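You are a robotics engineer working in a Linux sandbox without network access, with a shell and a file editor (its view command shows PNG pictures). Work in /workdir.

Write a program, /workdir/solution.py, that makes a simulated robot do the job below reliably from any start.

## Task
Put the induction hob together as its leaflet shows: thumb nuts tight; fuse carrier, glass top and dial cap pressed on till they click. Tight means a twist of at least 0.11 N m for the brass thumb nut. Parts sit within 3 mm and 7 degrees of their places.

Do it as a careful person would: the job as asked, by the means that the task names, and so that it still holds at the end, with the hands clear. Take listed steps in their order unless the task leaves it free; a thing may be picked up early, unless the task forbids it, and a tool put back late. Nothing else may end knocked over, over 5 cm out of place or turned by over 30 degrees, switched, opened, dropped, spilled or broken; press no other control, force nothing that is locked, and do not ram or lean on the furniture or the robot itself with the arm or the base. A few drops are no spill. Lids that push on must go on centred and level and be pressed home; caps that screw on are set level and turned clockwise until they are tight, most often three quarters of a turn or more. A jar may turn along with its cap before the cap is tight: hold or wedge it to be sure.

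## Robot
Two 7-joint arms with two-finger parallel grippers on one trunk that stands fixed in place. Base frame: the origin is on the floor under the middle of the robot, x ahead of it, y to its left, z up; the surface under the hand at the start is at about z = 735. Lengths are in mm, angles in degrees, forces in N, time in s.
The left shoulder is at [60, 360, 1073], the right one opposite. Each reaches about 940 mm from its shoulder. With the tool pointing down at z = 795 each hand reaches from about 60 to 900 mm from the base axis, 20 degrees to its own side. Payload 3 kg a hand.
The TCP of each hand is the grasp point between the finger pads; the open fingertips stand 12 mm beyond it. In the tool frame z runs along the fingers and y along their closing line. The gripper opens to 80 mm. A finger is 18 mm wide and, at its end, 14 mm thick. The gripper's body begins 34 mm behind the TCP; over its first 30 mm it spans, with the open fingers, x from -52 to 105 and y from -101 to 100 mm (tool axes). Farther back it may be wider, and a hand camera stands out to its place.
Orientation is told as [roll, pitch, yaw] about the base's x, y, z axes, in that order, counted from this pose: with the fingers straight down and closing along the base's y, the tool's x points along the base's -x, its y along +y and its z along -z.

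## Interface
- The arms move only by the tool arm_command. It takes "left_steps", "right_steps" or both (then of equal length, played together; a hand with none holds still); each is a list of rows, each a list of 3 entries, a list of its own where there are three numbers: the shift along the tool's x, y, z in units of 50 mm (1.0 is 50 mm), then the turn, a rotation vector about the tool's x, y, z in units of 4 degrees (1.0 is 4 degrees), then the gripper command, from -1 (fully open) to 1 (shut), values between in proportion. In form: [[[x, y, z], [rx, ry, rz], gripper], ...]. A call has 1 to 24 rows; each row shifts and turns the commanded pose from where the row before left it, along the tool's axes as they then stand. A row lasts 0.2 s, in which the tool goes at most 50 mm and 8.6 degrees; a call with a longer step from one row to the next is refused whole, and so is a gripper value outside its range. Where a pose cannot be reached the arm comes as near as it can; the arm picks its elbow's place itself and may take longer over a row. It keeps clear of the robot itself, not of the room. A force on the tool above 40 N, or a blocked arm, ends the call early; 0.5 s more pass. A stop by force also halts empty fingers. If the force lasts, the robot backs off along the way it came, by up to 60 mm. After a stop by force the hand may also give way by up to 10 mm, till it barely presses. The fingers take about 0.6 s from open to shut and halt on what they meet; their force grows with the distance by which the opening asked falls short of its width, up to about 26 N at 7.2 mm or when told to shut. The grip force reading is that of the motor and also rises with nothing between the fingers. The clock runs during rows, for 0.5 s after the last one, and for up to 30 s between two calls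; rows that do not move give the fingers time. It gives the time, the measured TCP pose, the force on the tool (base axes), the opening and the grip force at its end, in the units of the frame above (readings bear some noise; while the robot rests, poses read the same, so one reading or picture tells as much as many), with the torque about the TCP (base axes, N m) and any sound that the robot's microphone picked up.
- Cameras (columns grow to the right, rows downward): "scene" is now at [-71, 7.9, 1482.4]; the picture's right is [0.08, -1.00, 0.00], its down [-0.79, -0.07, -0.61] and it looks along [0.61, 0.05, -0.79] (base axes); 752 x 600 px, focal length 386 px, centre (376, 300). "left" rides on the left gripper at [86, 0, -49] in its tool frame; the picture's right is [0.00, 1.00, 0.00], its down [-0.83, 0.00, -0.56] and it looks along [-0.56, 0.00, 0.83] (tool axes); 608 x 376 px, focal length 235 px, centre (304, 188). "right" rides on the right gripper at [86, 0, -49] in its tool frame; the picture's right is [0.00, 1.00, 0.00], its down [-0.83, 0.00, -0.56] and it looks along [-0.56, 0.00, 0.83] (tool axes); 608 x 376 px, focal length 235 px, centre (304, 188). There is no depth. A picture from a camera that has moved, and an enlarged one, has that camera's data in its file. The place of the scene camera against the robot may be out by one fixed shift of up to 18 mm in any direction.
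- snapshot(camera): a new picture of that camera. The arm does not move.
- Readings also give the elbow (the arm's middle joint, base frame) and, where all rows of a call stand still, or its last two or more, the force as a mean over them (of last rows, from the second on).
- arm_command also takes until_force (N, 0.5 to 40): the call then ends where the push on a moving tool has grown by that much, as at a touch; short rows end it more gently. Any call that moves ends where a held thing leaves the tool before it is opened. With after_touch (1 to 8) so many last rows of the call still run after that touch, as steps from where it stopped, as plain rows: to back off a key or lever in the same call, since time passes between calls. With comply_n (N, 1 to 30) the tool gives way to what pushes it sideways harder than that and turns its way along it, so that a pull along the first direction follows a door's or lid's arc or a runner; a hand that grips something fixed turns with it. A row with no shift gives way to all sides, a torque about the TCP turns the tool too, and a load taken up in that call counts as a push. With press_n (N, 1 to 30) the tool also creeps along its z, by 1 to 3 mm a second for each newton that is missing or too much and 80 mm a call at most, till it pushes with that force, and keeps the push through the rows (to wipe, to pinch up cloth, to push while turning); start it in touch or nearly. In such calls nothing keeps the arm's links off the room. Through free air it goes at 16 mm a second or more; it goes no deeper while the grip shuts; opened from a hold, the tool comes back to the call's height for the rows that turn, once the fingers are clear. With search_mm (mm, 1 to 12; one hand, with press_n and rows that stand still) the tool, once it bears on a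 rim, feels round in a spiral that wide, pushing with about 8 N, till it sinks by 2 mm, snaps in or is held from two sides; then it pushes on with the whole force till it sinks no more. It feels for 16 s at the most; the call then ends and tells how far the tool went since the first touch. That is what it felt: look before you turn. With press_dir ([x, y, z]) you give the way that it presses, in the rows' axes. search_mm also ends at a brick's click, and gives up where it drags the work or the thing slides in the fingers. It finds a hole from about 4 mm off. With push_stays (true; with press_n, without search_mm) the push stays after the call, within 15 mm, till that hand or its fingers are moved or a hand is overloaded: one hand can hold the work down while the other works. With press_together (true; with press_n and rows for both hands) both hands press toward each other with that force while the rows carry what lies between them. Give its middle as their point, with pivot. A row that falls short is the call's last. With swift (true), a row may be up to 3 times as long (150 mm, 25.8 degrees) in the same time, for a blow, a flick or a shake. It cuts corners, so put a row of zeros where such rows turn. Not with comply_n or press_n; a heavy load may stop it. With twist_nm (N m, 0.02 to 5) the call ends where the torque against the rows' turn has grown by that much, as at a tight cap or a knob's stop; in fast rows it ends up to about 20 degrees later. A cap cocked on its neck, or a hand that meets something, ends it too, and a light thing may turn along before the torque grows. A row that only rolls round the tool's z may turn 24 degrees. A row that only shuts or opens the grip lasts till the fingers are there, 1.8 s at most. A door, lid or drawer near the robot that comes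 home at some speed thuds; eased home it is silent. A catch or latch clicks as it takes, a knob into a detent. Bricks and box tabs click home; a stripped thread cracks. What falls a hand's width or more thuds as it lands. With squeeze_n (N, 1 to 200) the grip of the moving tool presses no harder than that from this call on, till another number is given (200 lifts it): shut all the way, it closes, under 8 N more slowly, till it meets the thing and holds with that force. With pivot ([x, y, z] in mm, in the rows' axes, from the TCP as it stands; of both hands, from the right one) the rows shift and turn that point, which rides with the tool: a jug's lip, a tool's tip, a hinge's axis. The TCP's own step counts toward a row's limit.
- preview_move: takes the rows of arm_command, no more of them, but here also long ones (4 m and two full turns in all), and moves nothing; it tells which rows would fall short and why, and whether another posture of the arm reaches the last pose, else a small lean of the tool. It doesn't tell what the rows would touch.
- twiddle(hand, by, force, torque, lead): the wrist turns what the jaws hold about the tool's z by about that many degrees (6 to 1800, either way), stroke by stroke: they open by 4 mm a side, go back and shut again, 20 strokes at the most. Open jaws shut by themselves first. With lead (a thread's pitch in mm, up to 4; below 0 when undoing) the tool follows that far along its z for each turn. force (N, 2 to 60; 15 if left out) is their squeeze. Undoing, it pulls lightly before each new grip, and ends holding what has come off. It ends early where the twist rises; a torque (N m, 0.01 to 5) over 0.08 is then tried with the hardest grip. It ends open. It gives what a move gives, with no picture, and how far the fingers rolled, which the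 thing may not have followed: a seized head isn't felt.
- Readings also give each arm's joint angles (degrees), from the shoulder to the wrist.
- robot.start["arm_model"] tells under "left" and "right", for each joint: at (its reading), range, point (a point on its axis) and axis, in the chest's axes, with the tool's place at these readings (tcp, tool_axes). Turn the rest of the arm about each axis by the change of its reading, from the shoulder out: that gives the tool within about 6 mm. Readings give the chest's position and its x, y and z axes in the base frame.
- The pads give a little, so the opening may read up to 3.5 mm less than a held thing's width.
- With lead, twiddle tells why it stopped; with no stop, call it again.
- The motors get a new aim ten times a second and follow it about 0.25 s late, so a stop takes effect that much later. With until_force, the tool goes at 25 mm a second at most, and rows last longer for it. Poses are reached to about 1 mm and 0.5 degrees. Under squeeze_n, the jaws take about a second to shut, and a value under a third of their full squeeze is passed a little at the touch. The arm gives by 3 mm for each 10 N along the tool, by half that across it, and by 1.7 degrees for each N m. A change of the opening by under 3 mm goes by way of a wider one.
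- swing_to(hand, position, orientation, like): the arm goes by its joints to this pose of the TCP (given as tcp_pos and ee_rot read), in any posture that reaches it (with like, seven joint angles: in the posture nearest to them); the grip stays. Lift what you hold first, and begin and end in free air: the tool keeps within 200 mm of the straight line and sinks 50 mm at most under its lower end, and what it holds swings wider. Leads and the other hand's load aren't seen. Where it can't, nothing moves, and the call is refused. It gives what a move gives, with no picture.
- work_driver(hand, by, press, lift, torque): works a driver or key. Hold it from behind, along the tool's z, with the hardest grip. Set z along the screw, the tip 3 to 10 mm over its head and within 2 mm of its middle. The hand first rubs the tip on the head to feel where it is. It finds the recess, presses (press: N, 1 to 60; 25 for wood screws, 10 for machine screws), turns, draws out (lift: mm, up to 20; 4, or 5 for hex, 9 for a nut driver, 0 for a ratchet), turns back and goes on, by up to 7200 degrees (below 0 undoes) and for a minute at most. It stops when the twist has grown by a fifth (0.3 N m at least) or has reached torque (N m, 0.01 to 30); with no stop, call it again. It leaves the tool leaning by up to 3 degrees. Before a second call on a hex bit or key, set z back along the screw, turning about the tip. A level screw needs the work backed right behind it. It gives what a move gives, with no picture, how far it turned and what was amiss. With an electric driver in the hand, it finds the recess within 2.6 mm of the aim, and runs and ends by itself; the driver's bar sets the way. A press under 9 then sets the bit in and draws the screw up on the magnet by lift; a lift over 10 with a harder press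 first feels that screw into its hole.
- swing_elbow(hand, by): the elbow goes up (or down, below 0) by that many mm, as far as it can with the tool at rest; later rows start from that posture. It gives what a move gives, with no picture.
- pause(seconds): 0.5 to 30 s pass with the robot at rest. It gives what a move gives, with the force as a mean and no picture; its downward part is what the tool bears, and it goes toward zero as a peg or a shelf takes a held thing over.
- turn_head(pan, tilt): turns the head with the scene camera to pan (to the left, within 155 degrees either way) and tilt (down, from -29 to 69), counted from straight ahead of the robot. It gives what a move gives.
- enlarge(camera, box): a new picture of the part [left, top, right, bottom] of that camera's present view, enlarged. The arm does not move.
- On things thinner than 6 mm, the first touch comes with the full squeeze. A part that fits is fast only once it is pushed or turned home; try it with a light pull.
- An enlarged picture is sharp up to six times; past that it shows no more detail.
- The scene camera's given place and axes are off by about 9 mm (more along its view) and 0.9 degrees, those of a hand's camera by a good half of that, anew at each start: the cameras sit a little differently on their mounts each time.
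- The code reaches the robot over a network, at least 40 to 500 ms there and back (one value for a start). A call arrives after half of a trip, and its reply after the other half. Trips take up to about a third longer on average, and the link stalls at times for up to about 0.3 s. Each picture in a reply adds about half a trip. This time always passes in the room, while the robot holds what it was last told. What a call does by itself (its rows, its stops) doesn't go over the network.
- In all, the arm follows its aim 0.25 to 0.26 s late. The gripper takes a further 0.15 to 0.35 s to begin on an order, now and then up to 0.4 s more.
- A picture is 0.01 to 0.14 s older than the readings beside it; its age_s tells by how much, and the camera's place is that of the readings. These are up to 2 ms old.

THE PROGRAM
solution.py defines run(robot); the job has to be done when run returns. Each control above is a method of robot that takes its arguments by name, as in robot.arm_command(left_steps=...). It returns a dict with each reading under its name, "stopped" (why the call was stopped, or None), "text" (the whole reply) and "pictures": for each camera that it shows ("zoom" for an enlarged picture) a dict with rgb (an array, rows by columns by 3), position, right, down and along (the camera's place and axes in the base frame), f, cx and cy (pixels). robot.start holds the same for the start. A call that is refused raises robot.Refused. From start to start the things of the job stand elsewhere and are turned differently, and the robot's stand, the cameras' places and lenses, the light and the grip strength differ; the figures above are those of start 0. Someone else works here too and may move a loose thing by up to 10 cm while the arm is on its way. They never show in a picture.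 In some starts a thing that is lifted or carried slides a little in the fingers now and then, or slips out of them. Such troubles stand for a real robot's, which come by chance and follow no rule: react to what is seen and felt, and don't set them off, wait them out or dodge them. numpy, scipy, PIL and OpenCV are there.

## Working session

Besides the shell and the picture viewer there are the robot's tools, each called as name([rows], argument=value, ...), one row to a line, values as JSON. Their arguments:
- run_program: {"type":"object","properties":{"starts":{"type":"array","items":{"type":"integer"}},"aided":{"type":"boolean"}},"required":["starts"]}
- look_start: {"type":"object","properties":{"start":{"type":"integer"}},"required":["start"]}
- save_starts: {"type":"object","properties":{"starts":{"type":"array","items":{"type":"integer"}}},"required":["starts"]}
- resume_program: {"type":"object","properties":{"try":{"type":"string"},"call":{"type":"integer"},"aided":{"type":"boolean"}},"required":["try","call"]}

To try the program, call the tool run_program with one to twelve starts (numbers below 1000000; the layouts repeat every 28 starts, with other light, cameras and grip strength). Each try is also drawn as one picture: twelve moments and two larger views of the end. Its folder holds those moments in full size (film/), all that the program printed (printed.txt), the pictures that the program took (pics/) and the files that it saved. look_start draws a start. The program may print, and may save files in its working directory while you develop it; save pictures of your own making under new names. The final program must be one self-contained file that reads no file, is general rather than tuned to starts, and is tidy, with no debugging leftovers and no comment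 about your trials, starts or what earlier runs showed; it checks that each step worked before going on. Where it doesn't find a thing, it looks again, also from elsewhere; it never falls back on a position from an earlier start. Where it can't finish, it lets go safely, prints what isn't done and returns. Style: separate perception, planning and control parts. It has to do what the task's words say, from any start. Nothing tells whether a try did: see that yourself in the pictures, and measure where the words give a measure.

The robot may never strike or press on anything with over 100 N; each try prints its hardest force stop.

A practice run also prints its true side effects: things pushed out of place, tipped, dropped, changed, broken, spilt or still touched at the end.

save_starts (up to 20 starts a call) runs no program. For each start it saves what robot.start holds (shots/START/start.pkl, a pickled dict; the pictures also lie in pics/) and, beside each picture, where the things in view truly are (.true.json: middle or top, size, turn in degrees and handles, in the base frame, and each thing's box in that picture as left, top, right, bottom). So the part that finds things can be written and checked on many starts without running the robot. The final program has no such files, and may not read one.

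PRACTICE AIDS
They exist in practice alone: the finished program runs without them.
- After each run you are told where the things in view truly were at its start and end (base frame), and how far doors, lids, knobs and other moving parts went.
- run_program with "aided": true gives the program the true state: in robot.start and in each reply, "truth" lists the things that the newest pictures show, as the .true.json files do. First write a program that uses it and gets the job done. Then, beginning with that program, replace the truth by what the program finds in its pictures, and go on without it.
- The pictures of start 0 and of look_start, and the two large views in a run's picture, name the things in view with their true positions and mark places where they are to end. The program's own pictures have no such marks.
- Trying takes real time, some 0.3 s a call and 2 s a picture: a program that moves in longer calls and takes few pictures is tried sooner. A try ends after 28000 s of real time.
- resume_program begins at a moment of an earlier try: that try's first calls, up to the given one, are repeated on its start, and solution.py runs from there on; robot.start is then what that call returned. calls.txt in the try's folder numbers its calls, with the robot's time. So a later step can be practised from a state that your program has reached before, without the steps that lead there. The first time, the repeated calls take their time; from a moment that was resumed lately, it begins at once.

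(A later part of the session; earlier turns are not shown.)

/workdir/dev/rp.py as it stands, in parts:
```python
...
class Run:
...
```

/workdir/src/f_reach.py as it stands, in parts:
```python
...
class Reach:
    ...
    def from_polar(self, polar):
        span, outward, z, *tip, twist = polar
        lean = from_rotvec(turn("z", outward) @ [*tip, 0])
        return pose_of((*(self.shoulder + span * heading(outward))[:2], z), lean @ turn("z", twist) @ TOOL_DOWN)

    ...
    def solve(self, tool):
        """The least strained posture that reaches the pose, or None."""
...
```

```bash
cd /workdir && cat dev/harness.py dev/rp.py dev/chk.py dev/core.py dev/t4.py dev/t5.py dev/t3.py
```

```text
import json, time, traceback
NAMES={'hob base':'base','hob fan rotor':'rotor','hob fan bracket':'bracket','air guide':'guide','hob main board':'main board','hob heat sink':'sink','mains inlet':'inlet','vent grille':'grille','hob coil':'coil','green key board':'key board','display module':'display','red fuse carrier':'fuse','brass thumb nut':'nut','hob glass top':'glass','hob dial cap':'cap','heat sensor':'sensor','hob parts rack':'rack','glass rest':'rest'}
def lines(o): return [l for l in o['text'].split('\n') if not l.startswith(('left_','right_','clock','chest','head','left joints','right joints','stopped','picture')) and l.strip()]
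def show(pose): return ' '.join(f'{v:.1f}' for v in np.r_[pose[:3,3],Rotation.from_matrix(pose[:3,:3]).as_euler('xyz',degrees=True)])
class DEV: seen={}; rec=None; n=0; pics=0; truth=[]; clock=0; log=None; t0=time.process_time()
def log(*a):
    DEV.log=DEV.log or open('log.txt','w'); print(f'[{DEV.n} {DEV.clock:.0f}s]',*a,file=DEV.log,flush=True)
def record(name,k,o):
    DEV.rec=DEV.rec or open('replies.jsonl','w')
    r={a:b for a,b in o.items() if a not in('pictures','truth')}; r['pictures']={c:{a:b for a,b in p.items() if a!='rgb'} for c,p in o.get('pictures',{}).items()}
    print(json.dumps([name,k,r],default=lambda v:np.asarray(v).tolist()),file=DEV.rec,flush=True)
_recognise=recognise
def recognise(wanted,*a,**k):
    r=_recognise(wanted,*a,**k); log('  recognise',len(a[0]),'views:',', '.join(f'{b.kind} {m:.2f} @{b.centre[0]:.0f},{b.centre[1]:.0f}' for b,m in r.items())); return r
_call=Link.call
def _logged(self,name,**k):
    DEV.n+=1
    o=_call(self,name,**k); DEV.clock=o.get('clock',DEV.clock)
    if o.get('truth'):
        DEV.truth=o['truth']
        for t in o['truth']: DEV.seen[(t['name'],tuple(t['centre']))]=t
    record(name,k,o)
    if name not in('snapshot','enlarge'):
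        opts={a:b for a,b in k.items() if 'steps' not in a and a not in('like','orientation','position')}; L=[l for l in lines(o) if 'ran' not in l[:5]]
        side='left' if 'left_steps' in k or k.get('hand')=='left' else 'right'
        if opts or L or o['stopped']: log('  .',name[:5],side[0],opts,'z',o[side+'_tcp_pos'][2],'F',o[side+'_force'],'w',o[side+'_gripper_width'],o['stopped'] or '',*L)
    return o
Link.call=_logged
def overlay(pic,body,others):
    im=((pic.rgb[...,::-1]/255.)**.7*255).astype('uint8'); m=EdgeMatch(body,pic,others,1.0)
    if len(m.pixels):
        for q,o in zip(m.pixels,m.misses(.7)[1]>.14): cv2.circle(im,(int(q[0]*16),int(q[1]*16)),10,(255,255,0) if o else (255,0,255),-1,cv2.LINE_AA,4)
    return im
_refit=Scene.refit; _fit=fit
def _logfit(beliefs,*a,**k):
    r=_fit(beliefs,*a,**k); DEV.last=r; return r
fit=_logfit
def _logrefit(self,body,pictures,*a,**k):
    before=body.pose; ok=_refit(self,body,pictures,*a,**k); (trial,r),=DEV.last.items(); DEV.pics+=1
    cv2.imwrite(f'f{DEV.n:04d}_{body.kind[:5].replace(" ","")}.jpg',np.hstack([overlay(p,trial,[b for b in self.bodies if b is not body]) for p in pictures[-2:]]),[1,80])
    log('  fit',body.kind,'OK' if ok else 'FAIL',f'seen {r.seen:.2f} borne {r.borne:.2f} d',show(inverse(before)@trial.pose)); return ok
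Scene.refit=_logrefit
def truth_vs(body):
    T=[t for t in DEV.truth if NAMES.get(t['name'])==body.kind]
    if not T: return ''
    t=min(T,key=lambda t:np.linalg.norm(np.subtract(t['centre'],body.centre))); return f"vs truth {np.round(body.centre-t['centre'],1)} yaw {wrap(yaw_of(body.pose)-t['yaw'],SYMMETRY.get(body.kind,360) or 1):.1f} tilt {t['tilt']}"
def save_state(crew,name='state.json'):
    sc=crew.scene; json.dump(dict(n=DEV.n,table=[sc.table.pose.tolist(),sc.table.half.tolist()],bodies=[(b.kind,b.pose.tolist(),sc.bodies.index(sc.parents[b]) if b in sc.parents else None) for b in sc.bodies],truth=list(DEV.seen.values()),start={k:crew.link.robot.start[k] for k in('arm_model','chest position') if k in crew.link.robot.start},hands=[(h.mount.offset.tolist(),h.bias.tolist(),h.asked) for h in crew.hands]),open(name,'w'),default=lambda v:np.asarray(v).tolist())
def load_state(crew,path):
    d=json.load(open(path)); crew.scene=sc=Scene(Table(*map(np.array,d['table']))); sc.bodies=[Body(k,np.array(p)) for k,p,_ in d['bodies']]
    sc.parents={b:sc.bodies[r[2]] for b,r in zip(sc.bodies,d['bodies']) if r[2] is not None}; crew.surveyed=True; DEV.n=d['n']
    for h,(m,b,a) in zip(crew.hands,d['hands']): h.mount.offset,h.bias,h.asked=np.array(m),np.array(b),a
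exec(open('/workdir/dev/core.py').read())
def records(run):
    files=sorted(glob.glob(f'/workdir/runs/{run}/pics/*.png'),key=lambda f:int(os.path.basename(f).split('_')[0])); first=[f for f in files if os.path.basename(f).startswith('000_')]; files=[f for f in files if f not in first]; out=[]
    for line in open(f'/workdir/runs/{run}/replies.jsonl'):
        try: name,k,r=json.loads(line)
        except Exception: break
        for c,p in r['pictures'].items():
            if name=='start': p['file']=f'/workdir/runs/{run}/pics/000_{c}.png'
            elif files: p['file']=files.pop(0)
        out.append((name,k,r))
    return out
def withrgb(p): return dict(p,rgb=cv2.imread(p['file'])[...,::-1].copy())
class Run:
    def __init__(self,run,state='s_survey.json'):
        self.R=records(run); self.start=self.R[0][2]; self.mounts={c:Mount() for c in('left','right','scene')}; self.shots=[]; rd=self.start; f=f'/workdir/runs/{run}/{state}'
        for n,(name,k,r) in enumerate(self.R):
            if 'left_tcp_pos' in r: rd=r
            if name in('snapshot','enlarge') and 'file' in list(r['pictures'].values())[0]: self.shots.append((n,name,k['camera'],list(r['pictures'].values())[0],rd))
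        if os.path.exists(f):
            self.state=d=json.load(open(f)); self.scene=sc=Scene(Table(*map(np.array,d['table']))); sc.bodies=[Body(k,np.array(p)) for k,p,_ in d['bodies']]
            sc.parents={b:sc.bodies[r[2]] for b,r in zip(sc.bodies,d['bodies']) if r[2] is not None}
            for c,h in zip(('left','right'),d['hands']): self.mounts[c].offset=np.array(h[0])
            self.truth=d['truth']
        self.reaches=[Reach(s,self.start['arm_model'][s],self.start['chest position']) for s in('left','right')] if 'arm_model' in self.start else None
    def pic(self,n):
        _,name,c,p,rd=next(s for s in self.shots if s[0]==n); q=Picture(withrgb(p),self.mounts[c]); q.n=n; q.cam=c
        if c!='scene': q.screens=[Body('hand',q.stated@inverse(CAMERA_IN_TOOL),hand_shape(round(rd[c+'_gripper_width'])))]
        return q
    def snaps(self): return [s[0] for s in self.shots if s[1]=='snapshot']
    def zooms(self): return [s[0] for s in self.shots if s[1]=='enlarge']
    def true(self,kind): return [t for t in self.truth if NAMES.get(t['name'])==kind]
def draw(pic,bodies,others=None):
    im=gam(pic.rgb[...,::-1],.7).copy()
    for b in bodies:
        m=EdgeMatch(b,pic,bodies if others is None else others,1.0)
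        if len(m.pixels):
            for q,o in zip(m.pixels,m.misses(.7)[1]>.14): cv2.circle(im,(int(q[0]*16),int(q[1]*16)),9,(255,255,0) if o else (255,0,255),-1,cv2.LINE_AA,4)
    cv2.putText(im,str(getattr(pic,'n','')),(4,16),0,.55,(0,255,255),1); return im
exec(open('/workdir/dev/core.py').read())
for f in sys.argv[1:]:
    if not os.path.exists(f): continue
    d=json.load(open(f)); out=[]; B=[Body(k,np.array(p)) for k,p,_ in d['bodies']]
    for b in B:
        T=[t for t in d['truth'] if NAMES.get(t['name'])==b.kind]
        if not T: continue
        t=min(T,key=lambda t:np.linalg.norm(np.subtract(t['centre'],b.centre))); e=np.linalg.norm((b.centre-t['centre'])); y=wrap(yaw_of(b.pose)-t['yaw'],SYMMETRY.get(b.kind,360) or 1)
        if e>4.5 or abs(y)>6: out.append(f'{b.kind} {e:.0f}mm {y:.0f}deg')
    sc=Scene(None); sc.bodies=B; G=inverse(sc.first('glass').pose)
    hid=[f"{NAMES.get(t['name'])}{apply(G,t['centre'])[:2].round()}" for t in d['truth'] if NAMES.get(t['name']) in sc.missing()+['rack'] and not any(b.kind==NAMES.get(t['name']) and np.linalg.norm(b.centre-t['centre'])<15 for b in B)]
    print(f.split('/')[1],'missing',sc.missing(),*hid,'| off:',*out)
import glob,json,os,sys,time,pickle
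for _f in sorted(glob.glob('/workdir/src/*.py')): exec(compile(open(_f).read(),_f,'exec'))
np.set_printoptions(suppress=True,linewidth=170,precision=2)
NAMES={'hob base':'base','hob fan rotor':'rotor','hob fan bracket':'bracket','air guide':'guide','hob main board':'main board','hob heat sink':'sink','mains inlet':'inlet','vent grille':'grille','hob coil':'coil','green key board':'key board','display module':'display','red fuse carrier':'fuse','brass thumb nut':'nut','hob glass top':'glass','hob dial cap':'cap','heat sensor':'sensor','hob parts rack':'rack','glass rest':'rest'}
def loadpic(n,mounts,cam=None):
    p=json.load(open(n+'.json')); p['rgb']=cv2.imread(n+'.png')[...,::-1].copy()
    q=Picture(p,mounts[cam or p['cam']]); q.meta=p; q.name=n; return q
def gam(im,g=0.65): return ((im/255.)**g*255).astype('uint8')
def grid(ims,n):
    ims=list(ims)
    while len(ims)%n: ims.append(ims[0]*0)
    return np.vstack([np.hstack(ims[i:i+n]) for i in range(0,len(ims),n)])
def overlay(pic,bodies,size=480,rad=None,others=(),centre=None):
    b=bodies[0]; c=b.centre if centre is None else np.array(centre); rad=rad or b.shape.radius*1.08
    u=pic.project(c); r=rad*pic.focal/apply(inverse(pic.pose),c)[2]; s=size/2/r
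    M=np.array([[s,0,size/2-s*u[0]],[0,s,size/2-s*u[1]]])
    im=gam(cv2.warpAffine(pic.rgb[...,::-1],M,(size,size),flags=cv2.INTER_CUBIC))
    for b in bodies:
        m=EdgeMatch(b,pic,list(others)+list(bodies),1.0); ok=m.misses(.7)[1]>.14
        for q,o in zip(m.pixels@M[:,:2].T+M[:,2],ok): cv2.circle(im,(int(q[0]*16),int(q[1]*16)),12,(255,255,0) if o else (255,0,255),-1,cv2.LINE_AA,4)
    return im
def show(pose): return np.r_[pose[:3,3],Rotation.from_matrix(pose[:3,:3]).as_euler('xyz',degrees=True)].round(2)
def loadsurvey(folder):
    d=json.load(open(folder+'/survey.json')); mounts={c:Mount() for c in ('left','right','scene')}; out=[]
    for e in d['log']:
        S=np.array(e['stated']); m=np.array(e['middle'])+.5
        p=Picture(dict(rgb=cv2.imread(f"{folder}/{e['name']}.png")[...,::-1],position=S[:3,3],right=S[:3,0],down=S[:3,1],along=S[:3,2],f=e['f'],cx=m[0],cy=m[1]),mounts[e['cam']],[Body('hand',np.array(e['tool']),hand_shape(round(e['opening'])))] if e['tool'] else [])
        p.tag,p.cam,p.name=e['tag'],e['cam'],e['name']; out.append(p)
    return out,d['truth'],mounts
def run(robot):
    crew=Crew(robot)
    try:
        S=Survey(crew); S.run(); sc=crew.scene; save_state(crew,'s_survey.json')
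        log('missing',sc.missing(),'table',sc.table.z,[show(h.mount.offset) for h in crew.hands],'cpu',time.process_time()-DEV.t0)
        H=Handler(crew); base,glass=sc.first('base'),sc.first('glass')
        goals=[glass.pose@flat_pose(0,0,30.5,a) for a in (0,180)]
        c=plan_carry(takers(crew.reaches,base,crew.relief(base)),goals,crew.relief(base)); log('base',c.reach.sign,c.grip.lean,c.cost)
        H.set_down(base,c); log('base on glass',show(inverse(glass.pose)@base.pose),truth_vs(base)); save_state(crew,'s_base.json')
        for seat in LEAFLET[:4]:
            b=sc.loose(seat.kind)[0]; par=sc.first(seat.parent); rel=crew.relief(b)
            c=plan_carry(takers(crew.reaches,b,rel),seat.poses(par.pose),rel); log(seat.kind,c and (c.reach.sign,c.grip.lean,round(c.cost,2)))
            if c: H.seat(b,seat,c); log('SEATED',seat.kind,show(inverse(par.pose@seat.pose)@b.pose),truth_vs(b)); save_state(crew,f's_{seat.kind[:4]}.json')
    except Exception: log(traceback.format_exc()[-700:])
    for h in crew.hands:
        if h.load is None: crew.park(h)
    log('cpu',time.process_time()-DEV.t0)
def run(robot):
    crew=Crew(robot); record('start',{},robot.start)
    try:
        S=Survey(crew); S.run(); sc=crew.scene; save_state(crew,'s_survey.json')
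        log('missing',sc.missing(),'table',sc.table.z,[show(h.mount.offset) for h in crew.hands],'cpu',time.process_time()-DEV.t0)
    except Exception: log(traceback.format_exc()[-700:])
def cradle(corner,lean,w,depth=20):
    sx,sy=corner; R=lean@turn('z',bearing((sx,sy))+180)@TOOL_DOWN
    pads=[np.array([(x,s*y,z) for x in(-9,9) for y in(w/2,w/2+14) for z in(-6.5,11.5)])@R.T for s in(1,-1)]
    pads.sort(key=lambda p:-sx*p[:,0].mean())
    x=sx*(156.2-(sx*pads[0][:,0]).min()); y=sy*(118.1-(sy*pads[1][:,1]).min())
    z=30.5-depth-np.mean([(R@(-9,s*w/2,11.5))[2] for s in(1,-1)])
    return pose_of((x,y,z),R)
def run(robot):
    D=Dev(robot); L,R=D.hands
    def glass(t):
        D.keep(L,L.snapshot(),[t,0]); D.keep(R,R.snapshot(),[t,0]); D.link.call('snapshot',camera='scene'); print([(t['centre'],t['yaw'],t['tilt']) for t in D.last if 'glass top' in t['name'] or 'base' in t['name']])
    G=flat_pose(458,93,763.5,-138.2); B=flat_pose(689,343,735.4,-135); w=50
    out=bearing(apply(B,(156,118,0))-R.reach.shoulder)+135
    grips=[cradle((-1,-1),np.eye(3),w),cradle((1,1),turn('z',out)@turn('y',-18)@turn('z',-out),w)]
    print([[h.reach.solve(P@g) and h.reach.solve(P@g).joints.round().tolist() for P in (G,raised(B,30))] for h,g in zip(D.hands,grips)])
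    L.asked=R.asked=w; u=unit((G@grips[1]-G@grips[0])[:3,3]*(1,1,0))
    pl,pr=shifted(G@grips[0],-6*u),shifted(G@grips[1],6*u)
    L.travel(raised(pl,70),900); R.travel(raised(pr,70),900)
    both(D,raised(pl,35),raised(pr,35)); both(D,pl,pr)
    both(D,L.tool,R.tool,count=9,press_n=22,press_together=True); rep2(D,'sq',D.link.call('pause',seconds=1))
    print([show(inverse(G@g)@h.tool) for h,g in zip(D.hands,grips)])
    grips=[inverse(G)@h.tool for h in D.hands]
    def carry(P,step=20,**k):
        a,b=P@grips[0],P@grips[1]; u=unit(R.tool[:3,3]-L.tool[:3,3])
        sq=(R.reading('force')-L.reading('force'))@u/2
        assert sq>8
        more=(22-sq)*0.15+(distance(a,b)-distance(L.tool,R.tool))/2
        return both(D,shifted(a,more*u),shifted(b,-more*u),step,**k)
    rep2(D,'up',carry(raised(G,20),5)); rep2(D,'up',carry(raised(G,140),15)); rep2(D,'p',D.link.call('pause',seconds=2)); glass('up')
    for s in (.33,.66,1): rep2(D,'over',carry(blend(raised(G,140),raised(B,70),s)))
    rep2(D,'over',carry(raised(B,52))); glass('over')
    for z in range(46,10,-3):
        o=carry(raised(B,z),3); rep2(D,z,o)
        if o['left_force'][2]+o['right_force'][2]>8: break
    glass('down')
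```

View /workdir/start0/pics/000_scene.png

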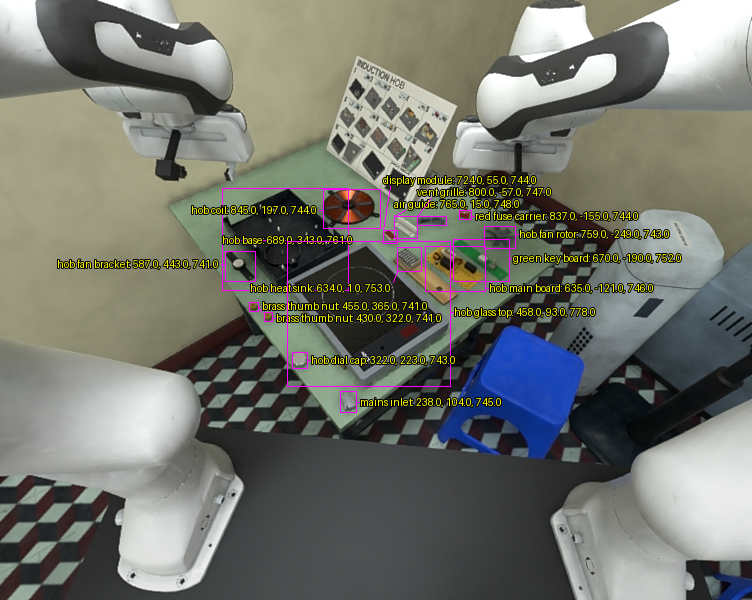

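View /workdir/tmp/l1.png

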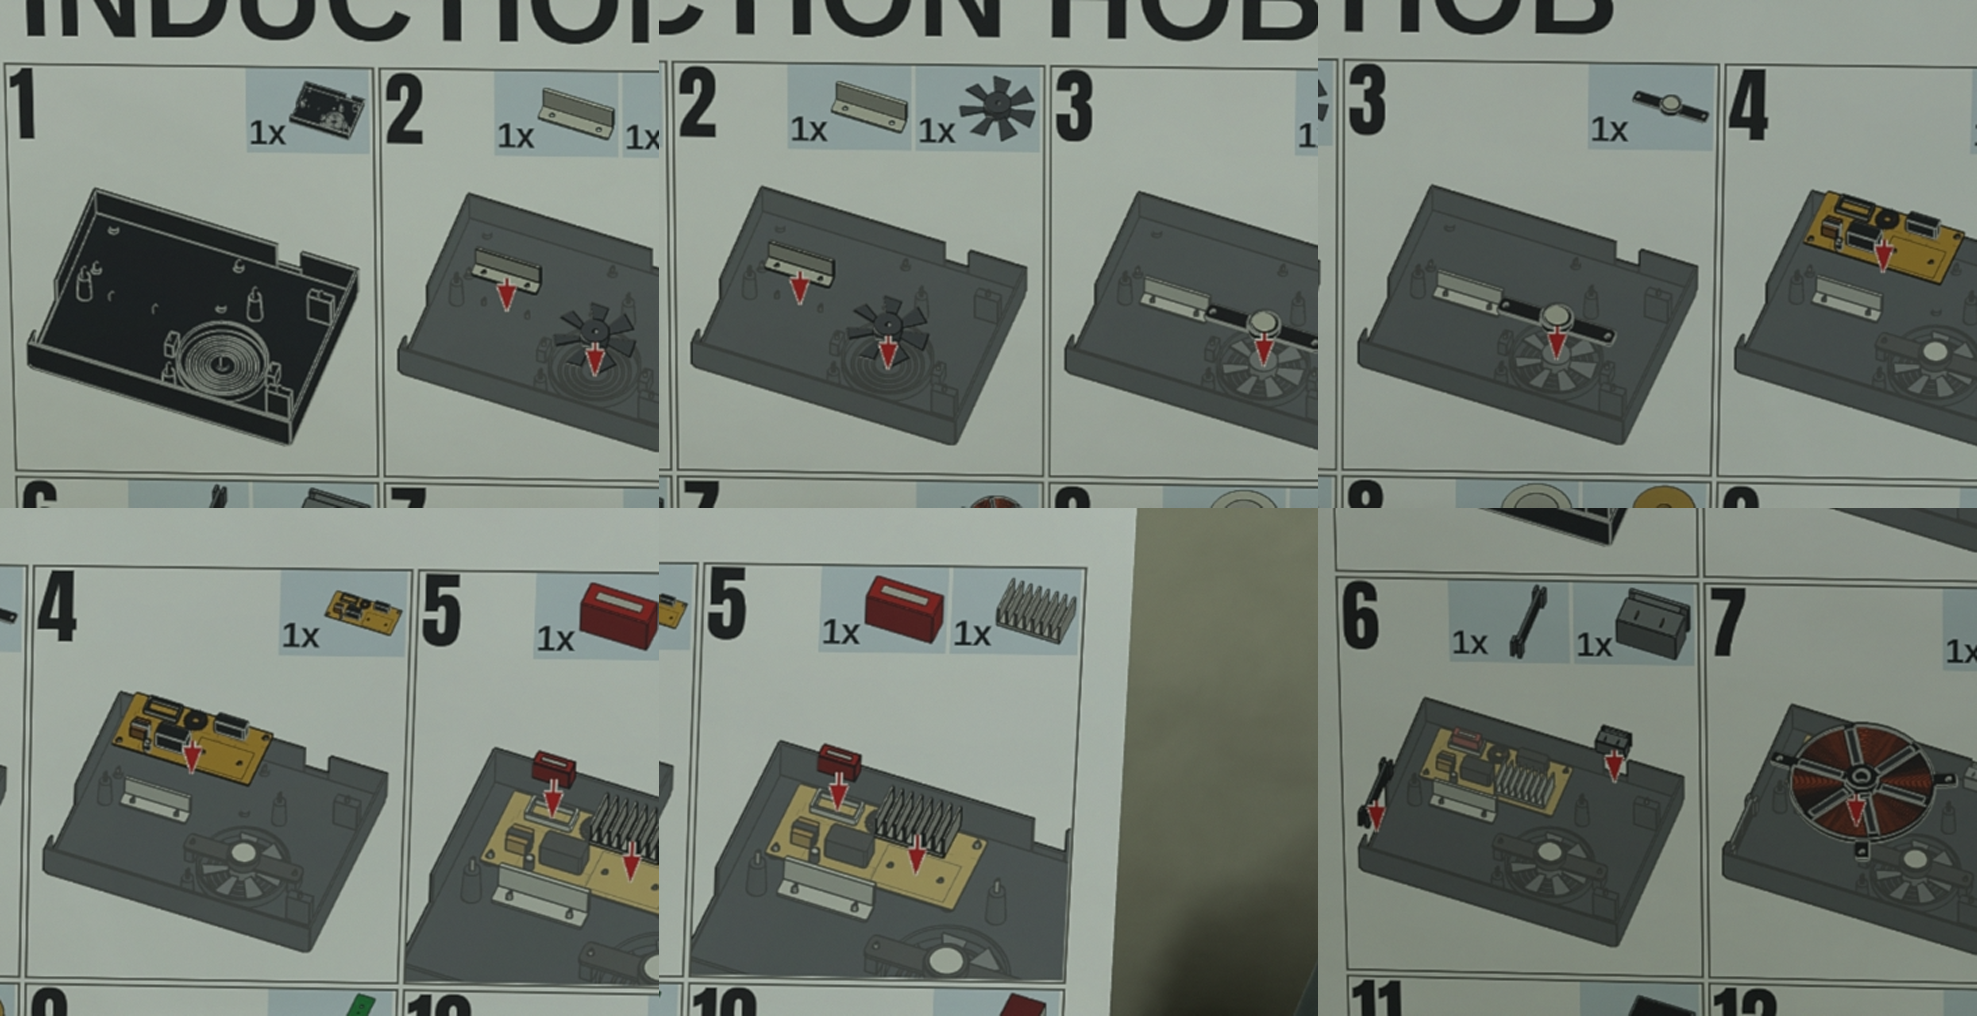

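```bash
cd /workdir && cat runs/018_start0/log.txt | tail -n 90 | cut -c1-200; ls runs/018_start0 | head -60
```

```text
[65 149s] missing ['grille', 'sensor', 'nut'] table 735.140191360197 ['-1.6 -2.1 7.3 0.1 0.0 0.2', '2.6 -0.1 1.7 -0.5 0.4 -0.2'] cpu 26.116741922
[65 149s] base -1 0 0.3508885020361179
[67 154s]   fit base OK seen 0.60 borne 0.81 d 0.8 0.7 1.5 0.0 -0.2 0.1
[70 160s]   . arm_c l {'until_force': 6} z 754.6 F [0.2, 0.5, -0.9] w 14.6 
[73 163s]   fit base OK seen 0.20 borne 0.79 d -0.2 0.2 0.2 -0.0 0.0 -1.6
[75 168s]   fit base OK seen 0.20 borne 0.75 d -0.0 0.0 0.1 -0.1 0.0 -0.1
[79 173s]   . arm_c l {'until_force': 3} z 813.9 F [0.2, 0.4, -5.2] w 2.7 stopped in row 9 (left hand): the force on the tool changed by as much as was asked; the commanded pose now lies on the row's 
[83 176s]   fit base OK seen 0.55 borne 0.82 d -0.1 -0.1 0.0 0.0 -0.1 0.1
[83 176s] base on glass -0.8 -0.0 30.5 0.0 -0.1 0.3 vs truth [ 0.3 -0.   1.7] yaw 0.1 tilt 0
[83 176s] guide (1, -10, 1.0)
[87 187s]   fit guide OK seen 0.76 borne 0.92 d -0.8 0.3 0.3 -0.0 0.0 -0.4
[90 191s]   . arm_c r {'until_force': 6} z 756.9 F [0.0, -0.6, 0.2] w 15.7 
[94 194s]   fit guide OK seen 0.47 borne 0.94 d 0.2 0.0 0.1 -0.1 -0.2 -0.1
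[99 199s]   fit guide OK seen 0.47 borne 0.92 d 0.2 0.1 0.1 0.1 -0.2 0.0
[99 199s]   fit base OK seen 0.21 borne 0.81 d -1.1 -0.3 0.8 -0.1 0.0 -0.1
[104 202s]   fit guide OK seen 0.47 borne 0.96 d 0.2 -0.1 0.1 0.1 -0.0 -0.0
[104 202s]   fit base OK seen 0.18 borne 0.82 d 0.2 0.0 -0.2 -0.0 -0.0 -0.0
[109 208s]   . arm_c r {'until_force': 2.5} z 830.0 F [-0.4, 0.4, 0.1] w 3.6 stopped in row 6 (right hand): the force on the tool changed by as much as was asked; the commanded pose now lies on the ro
[114 211s]   fit base OK seen 0.22 borne 0.82 d -0.1 -0.4 -0.2 0.1 0.2 -0.0
[114 211s]   fit guide OK seen 0.70 borne 0.96 d 0.7 -0.5 0.5 -0.2 -0.1 0.1
[114 211s] SEATED guide 0.7 -0.5 0.5 -0.2 -0.1 0.1 vs truth [0.7 0.6 1.2] yaw 0.1 tilt 0
[114 211s] rotor (1, 0, 0.3)
[118 218s]   fit rotor OK seen 0.89 borne 0.74 d -0.5 1.2 -0.5 0.0 0.0 0.3
[121 222s]   . arm_c r {'until_force': 6} z 754.8 F [-0.3, -0.4, 1.9] w 42.2 
[125 225s]   fit rotor OK seen 0.64 borne 0.65 d 0.1 0.0 0.1 0.5 -0.0 -0.3
[130 231s]   fit rotor OK seen 0.63 borne 0.69 d -0.0 0.1 0.0 -0.3 -0.4 -0.4
[130 231s]   fit base OK seen 0.30 borne 0.82 d -0.0 0.4 -0.1 0.0 -0.1 -0.0
[135 234s]   fit rotor OK seen 0.63 borne 0.70 d 0.1 0.1 -0.1 -0.1 -0.2 -0.2
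[135 234s]   fit base OK seen 0.26 borne 0.85 d 0.1 0.1 0.1 0.0 0.0 0.0
[140 240s]   . arm_c r {'until_force': 2.5} z 833.5 F [0.4, 1.2, -0.4] w 29.1 
[141 241s]   . arm_c r {'until_force': 4} z 824.9 F [-0.1, 2.4, 1.0] w 29.1 
[142 243s]   . arm_c r {'until_force': 4} z 822.3 F [-0.2, 1.2, 1.1] w 28.9 stopped in row 5 (right hand): the force on the tool changed by as much as was asked; the commanded pose now lies on the row
[147 246s]   fit base OK seen 0.35 borne 0.85 d 0.4 -0.1 -0.1 -0.0 -0.0 0.1
[147 246s]   fit rotor OK seen 0.88 borne 0.76 d 0.1 0.2 -0.2 -0.2 0.4 0.5
[147 246s] SEATED rotor -0.1 0.1 -0.2 -0.2 0.4 59.5 vs truth [1.2 0.2 0.3] yaw 0.6 tilt 0
[147 246s] bracket (-1, 0, 0.44)
[151 256s]   fit bracket OK seen 0.86 borne 0.93 d -0.3 -0.1 -0.7 -0.0 -0.0 -0.0
[154 260s]   . arm_c l {'until_force': 6} z 748.2 F [0.0, -0.5, -0.2] w 45.9 
[158 264s]   fit bracket OK seen 0.73 borne 0.93 d -0.2 -0.0 -0.1 0.1 -0.0 0.1
[162 269s]   fit bracket OK seen 0.73 borne 0.78 d -0.0 -0.0 0.2 0.0 0.0 -0.1
[162 269s]   fit base OK seen 0.39 borne 0.80 d 0.8 0.2 -0.3 0.0 -0.0 0.1
[166 272s]   fit bracket OK seen 0.73 borne 0.84 d 0.0 -0.0 0.0 0.0 0.1 0.0
[166 272s]   fit base OK seen 0.30 borne 0.82 d 0.1 0.1 -0.0 -0.0 -0.0 0.0
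[170 277s]   . arm_c l {'until_force': 2.5} z 837.1 F [-0.1, 0.0, 0.1] w 33.0 
[171 278s]   . arm_c l {'until_force': 4} z 835.6 F [0.8, 0.0, -0.2] w 33.0 
[172 280s]   . arm_c l {'until_force': 4} z 832.4 F [0.6, -0.3, 0.7] w 33.0 stopped in row 6 (left hand): the force on the tool changed by as much as was asked; the commanded pose now lies on the row'
[177 283s]   fit base OK seen 0.36 borne 0.82 d 0.3 0.2 -0.0 -0.0 -0.1 -0.1
[177 283s]   fit bracket OK seen 0.81 borne 0.84 d -0.0 -0.1 0.1 -0.2 0.1 -0.3
[177 283s] SEATED bracket 0.0 0.1 0.1 -0.2 0.1 179.7 vs truth [ 0.3 -0.1  0.5] yaw -0.1 tilt 0
[177 283s] main board (1, 0, 0.48)
[181 293s]   fit main board FAIL seen 0.85 borne 0.35 d -1.0 -0.6 -0.9 -0.0 0.0 -1.7
[181 293s] Traceback (most recent call last):
  File "solution.py", line 2004, in run
    if c: H.seat(b,seat,c); log('SEATED',seat.kind,show(inverse(par.pose@seat.pose)@b.pose),truth_vs(b)); save_state(crew,f's_{seat.kind[:4]}.json')
          ~~~~~~^^^^^^^^^^
  File "solution.py", line 1914, in seat
    self.take(body, carry)
    ~~~~~~~~~^^^^^^^^^^^^^
  File "solution.py", line 1856, in take
    raise Moved(f"the {body.kind} is not where it was")
<run_path>.Moved: the main board is not where it was

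[182 298s] cpu 38.226062683
calls.txt
f0067_base.jpg
f0073_base.jpg
f0075_base.jpg
f0083_base.jpg
f0087_guide.jpg
f0094_guide.jpg
f0099_base.jpg
f0099_guide.jpg
f0104_base.jpg
f0104_guide.jpg
f0114_base.jpg
f0114_guide.jpg
f0118_rotor.jpg
f0125_rotor.jpg
f0130_base.jpg
f0130_rotor.jpg
f0135_base.jpg
f0135_rotor.jpg
f0147_base.jpg
f0147_rotor.jpg
f0151_brack.jpg
f0158_brack.jpg
f0162_base.jpg
f0162_brack.jpg
f0166_base.jpg
f0166_brack.jpg
f0177_base.jpg
f0177_brack.jpg
f0181_main.jpg
film
film.png
log.txt
pics
printed.txt
s_base.json
s_brac.json
s_guid.json
s_roto.json
s_survey.json
solution.py
```

```bash
cd /workdir && python3 - <<'E'
import json,glob,collections,re
C=collections.Counter(); K=set()
for f in glob.glob('runs/019_start*/replies.jsonl'):
    for l in open(f):
        try: n,k,r=json.loads(l)
        except: break
        K|=set(r)
        if n in('arm_command','swing_to'):
            for t in r['text'].split('\n'):
                if not t.startswith(('left_','right_','clock','chest','head')): C[n+': '+re.sub(r'[-\d.]+','#',t)[:260]]+=1
for t,c in C.most_common(20): print(c,t)
print(K)
E
grep -h -i "heard" runs/*/printed.txt | cut -c1-200 | sort | uniq -c | head; cat > /tmp/t.py <<'E'
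exec(open('/workdir/dev/rp.py').read())
R=Run('019_start0')
for r in R.reaches:
    for span,z,b in((500,1380,22),(520,1330,25),(480,1300,30),(540,1300,30)):
        p=r.from_polar([span,-r.sign*b,z,0,0,-r.sign*b+45*r.sign]); s=r.solve(p); print(span,z,p[:3,3],s and (s.joints,s.elbow,s.slack))
E
OMP_NUM_THREADS=1 python3 /tmp/t.py
```

```text
202 arm_command: left joints allow a turn about the tool's z of: [#, #]
184 arm_command: right joints allow a turn about the tool's z of: [#, #]
3 arm_command: right hand out of reach, approached as far as the arm can: row # (row #: joint #, # at its end (# is at the shoulder); short by # mm and # degrees)
2 arm_command: left hand out of reach, approached as far as the arm can: row # (row #: the arm would meet the other arm; short by # mm and # degrees)
{'left_joint angles', '2.41 times; it has an f, cx and cy of its own', '2.76 times; it has an f, cx and cy of its own', 'right_joint angles', 'right_wrist_torque', '2.74 times; it has an f, cx and cy of its own', '2.72 times; it has an f, cx and cy of its own', '2.52 times; it has an f, cx and cy of its own', '2.58 times; it has an f, cx and cy of its own', 'clock', 'chest position', '2.98 times; it has an f, cx and cy of its own', 'chest axes', '2.53 times; it has an f, cx and cy of its own', '2.59 times; it has an f, cx and cy of its own', 'left hand out of reach, approached as far as the arm can', '2.46 times; it has an f, cx and cy of its own', 'head pan, tilt', 'taken', '2.61 times; it has an f, cx and cy of its own', 'right_elbow', 'left_elbow', '2.28 times; it has an f, cx and cy of its own', 'arm_model', 'right hand out of reach, approached as far as the arm can', '2.78 times; it has an f, cx and cy of its own', '2.33 times; it has an f, cx and cy of its own', '2.49 times; it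 has an f, cx and cy of its own', '2.43 times; it has an f, cx and cy of its own', 'right_tcp_pos', '2.54 times; it has an f, cx and cy of its own', 'right_gripper_width', '2.39 times; it has an f, cx and cy of its own', '3.01 times; it has an f, cx and cy of its own', '2.63 times; it has an f, cx and cy of its own', '2.44 times; it has an f, cx and cy of its own', '3.27 times; it has an f, cx and cy of its own', 'right_ee_rot', '2.69 times; it has an f, cx and cy of its own', 'left_tcp_pos', '2.38 times; it has an f, cx and cy of its own', 'left_ee_rot', '2.56 times; it has an f, cx and cy of its own', '2.87 times; it has an f, cx and cy of its own', 'left_grasp_force', 'right_grasp_force', '2.42 times; it has an f, cx and cy of its own', 'left_force', 'stopped', 'left_wrist_torque', 'left_gripper_width', '3.16 times; it has an f, cx and cy of its own', '2.80 times; it has an f, cx and cy of its own', '1.04 times; it has an f, cx and cy of its own', "right joints allow a turn about the tool's z of", '2.65 times; it has an f, cx and cy of its own', '2.36 times; it has an f, cx and cy of its own', '2.84 times; it has an f, cx and cy of its own', 'right_force', '2.85 times; it has an f, cx and cy of its own', '3.19 times; it has an f, cx and cy of its own', '2.47 times; it has an f, cx and cy of its own', 'pictures', '2.70 times; it has an f, cx and cy of its own', 'text', '2.91 times; it has an f, cx and cy of its own', '2.67 times; it has an f, cx and cy of its own', '2.24 times; it has an f, cx and cy of its own', "left joints allow a turn about the tool's z of", '2.35 times; it has an f, cx and cy of its own', '2.51 times; it has an f, cx and cy of its own'}
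      1 34  z [793.6, 791.2] tilt [-0.1, 11.3] sq [-20.6, 24.5] fz [6.3, 5.1] gap 360.2 ['heard: snap']
500 1380 [ 523.59  547.2  1380.  ] (array([-22.  ,  -2.04,   0.  ,  74.35,   0.  , 107.69, -45.  ]), array([ 126.03,  386.58, 1391.73]), 60.61297955367206)
520 1330 [ 531.28  579.66 1330.  ] (array([-25.  ,  -2.85,  -0.  ,  83.42,   0.  ,  99.43, -45.  ]), array([ 120.45,  388.09, 1392.71]), 77.4182710637927)
480 1300 [ 475.69  599.9  1300.  ] (array([-30.  , -12.12,  -0.  ,  98.33,  -0.  ,  93.79, -45.  ]), array([  72.38,  367.05, 1399.28]), 75.67027513883066)
540 1300 [ 527.65  629.9  1300.  ] (array([-30.  ,  -1.  ,  -0.  ,  85.86,  -0.  ,  95.14, -45.  ]), array([ 126.64,  398.37, 1390.4 ]), 79.86024507173998)
500 1380 [ 523.59 -547.4  1380.  ] (array([-22.  ,  -2.04,   0.  ,  74.35,   0.  , 107.69, -45.  ]), array([ 126.03, -386.78, 1391.73]), 60.61297955367206)
520 1330 [ 531.28 -579.86 1330.  ] (array([-25.  ,  -2.85,  -0.  ,  83.42,   0.  ,  99.43, -45.  ]), array([ 120.45, -388.29, 1392.71]), 77.4182710637927)
480 1300 [ 475.69 -600.1  1300.  ] (array([-30.  , -12.12,  -0.  ,  98.33,  -0.  ,  93.79, -45.  ]), array([  72.38, -367.25, 1399.28]), 75.67027513883066)
540 1300 [ 527.65 -630.1  1300.  ] (array([-30.  ,  -1.  ,  -0.  ,  85.86,  -0.  ,  95.14, -45.  ]), array([ 126.64, -398.57, 1390.4 ]), 79.86024507173998)
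```

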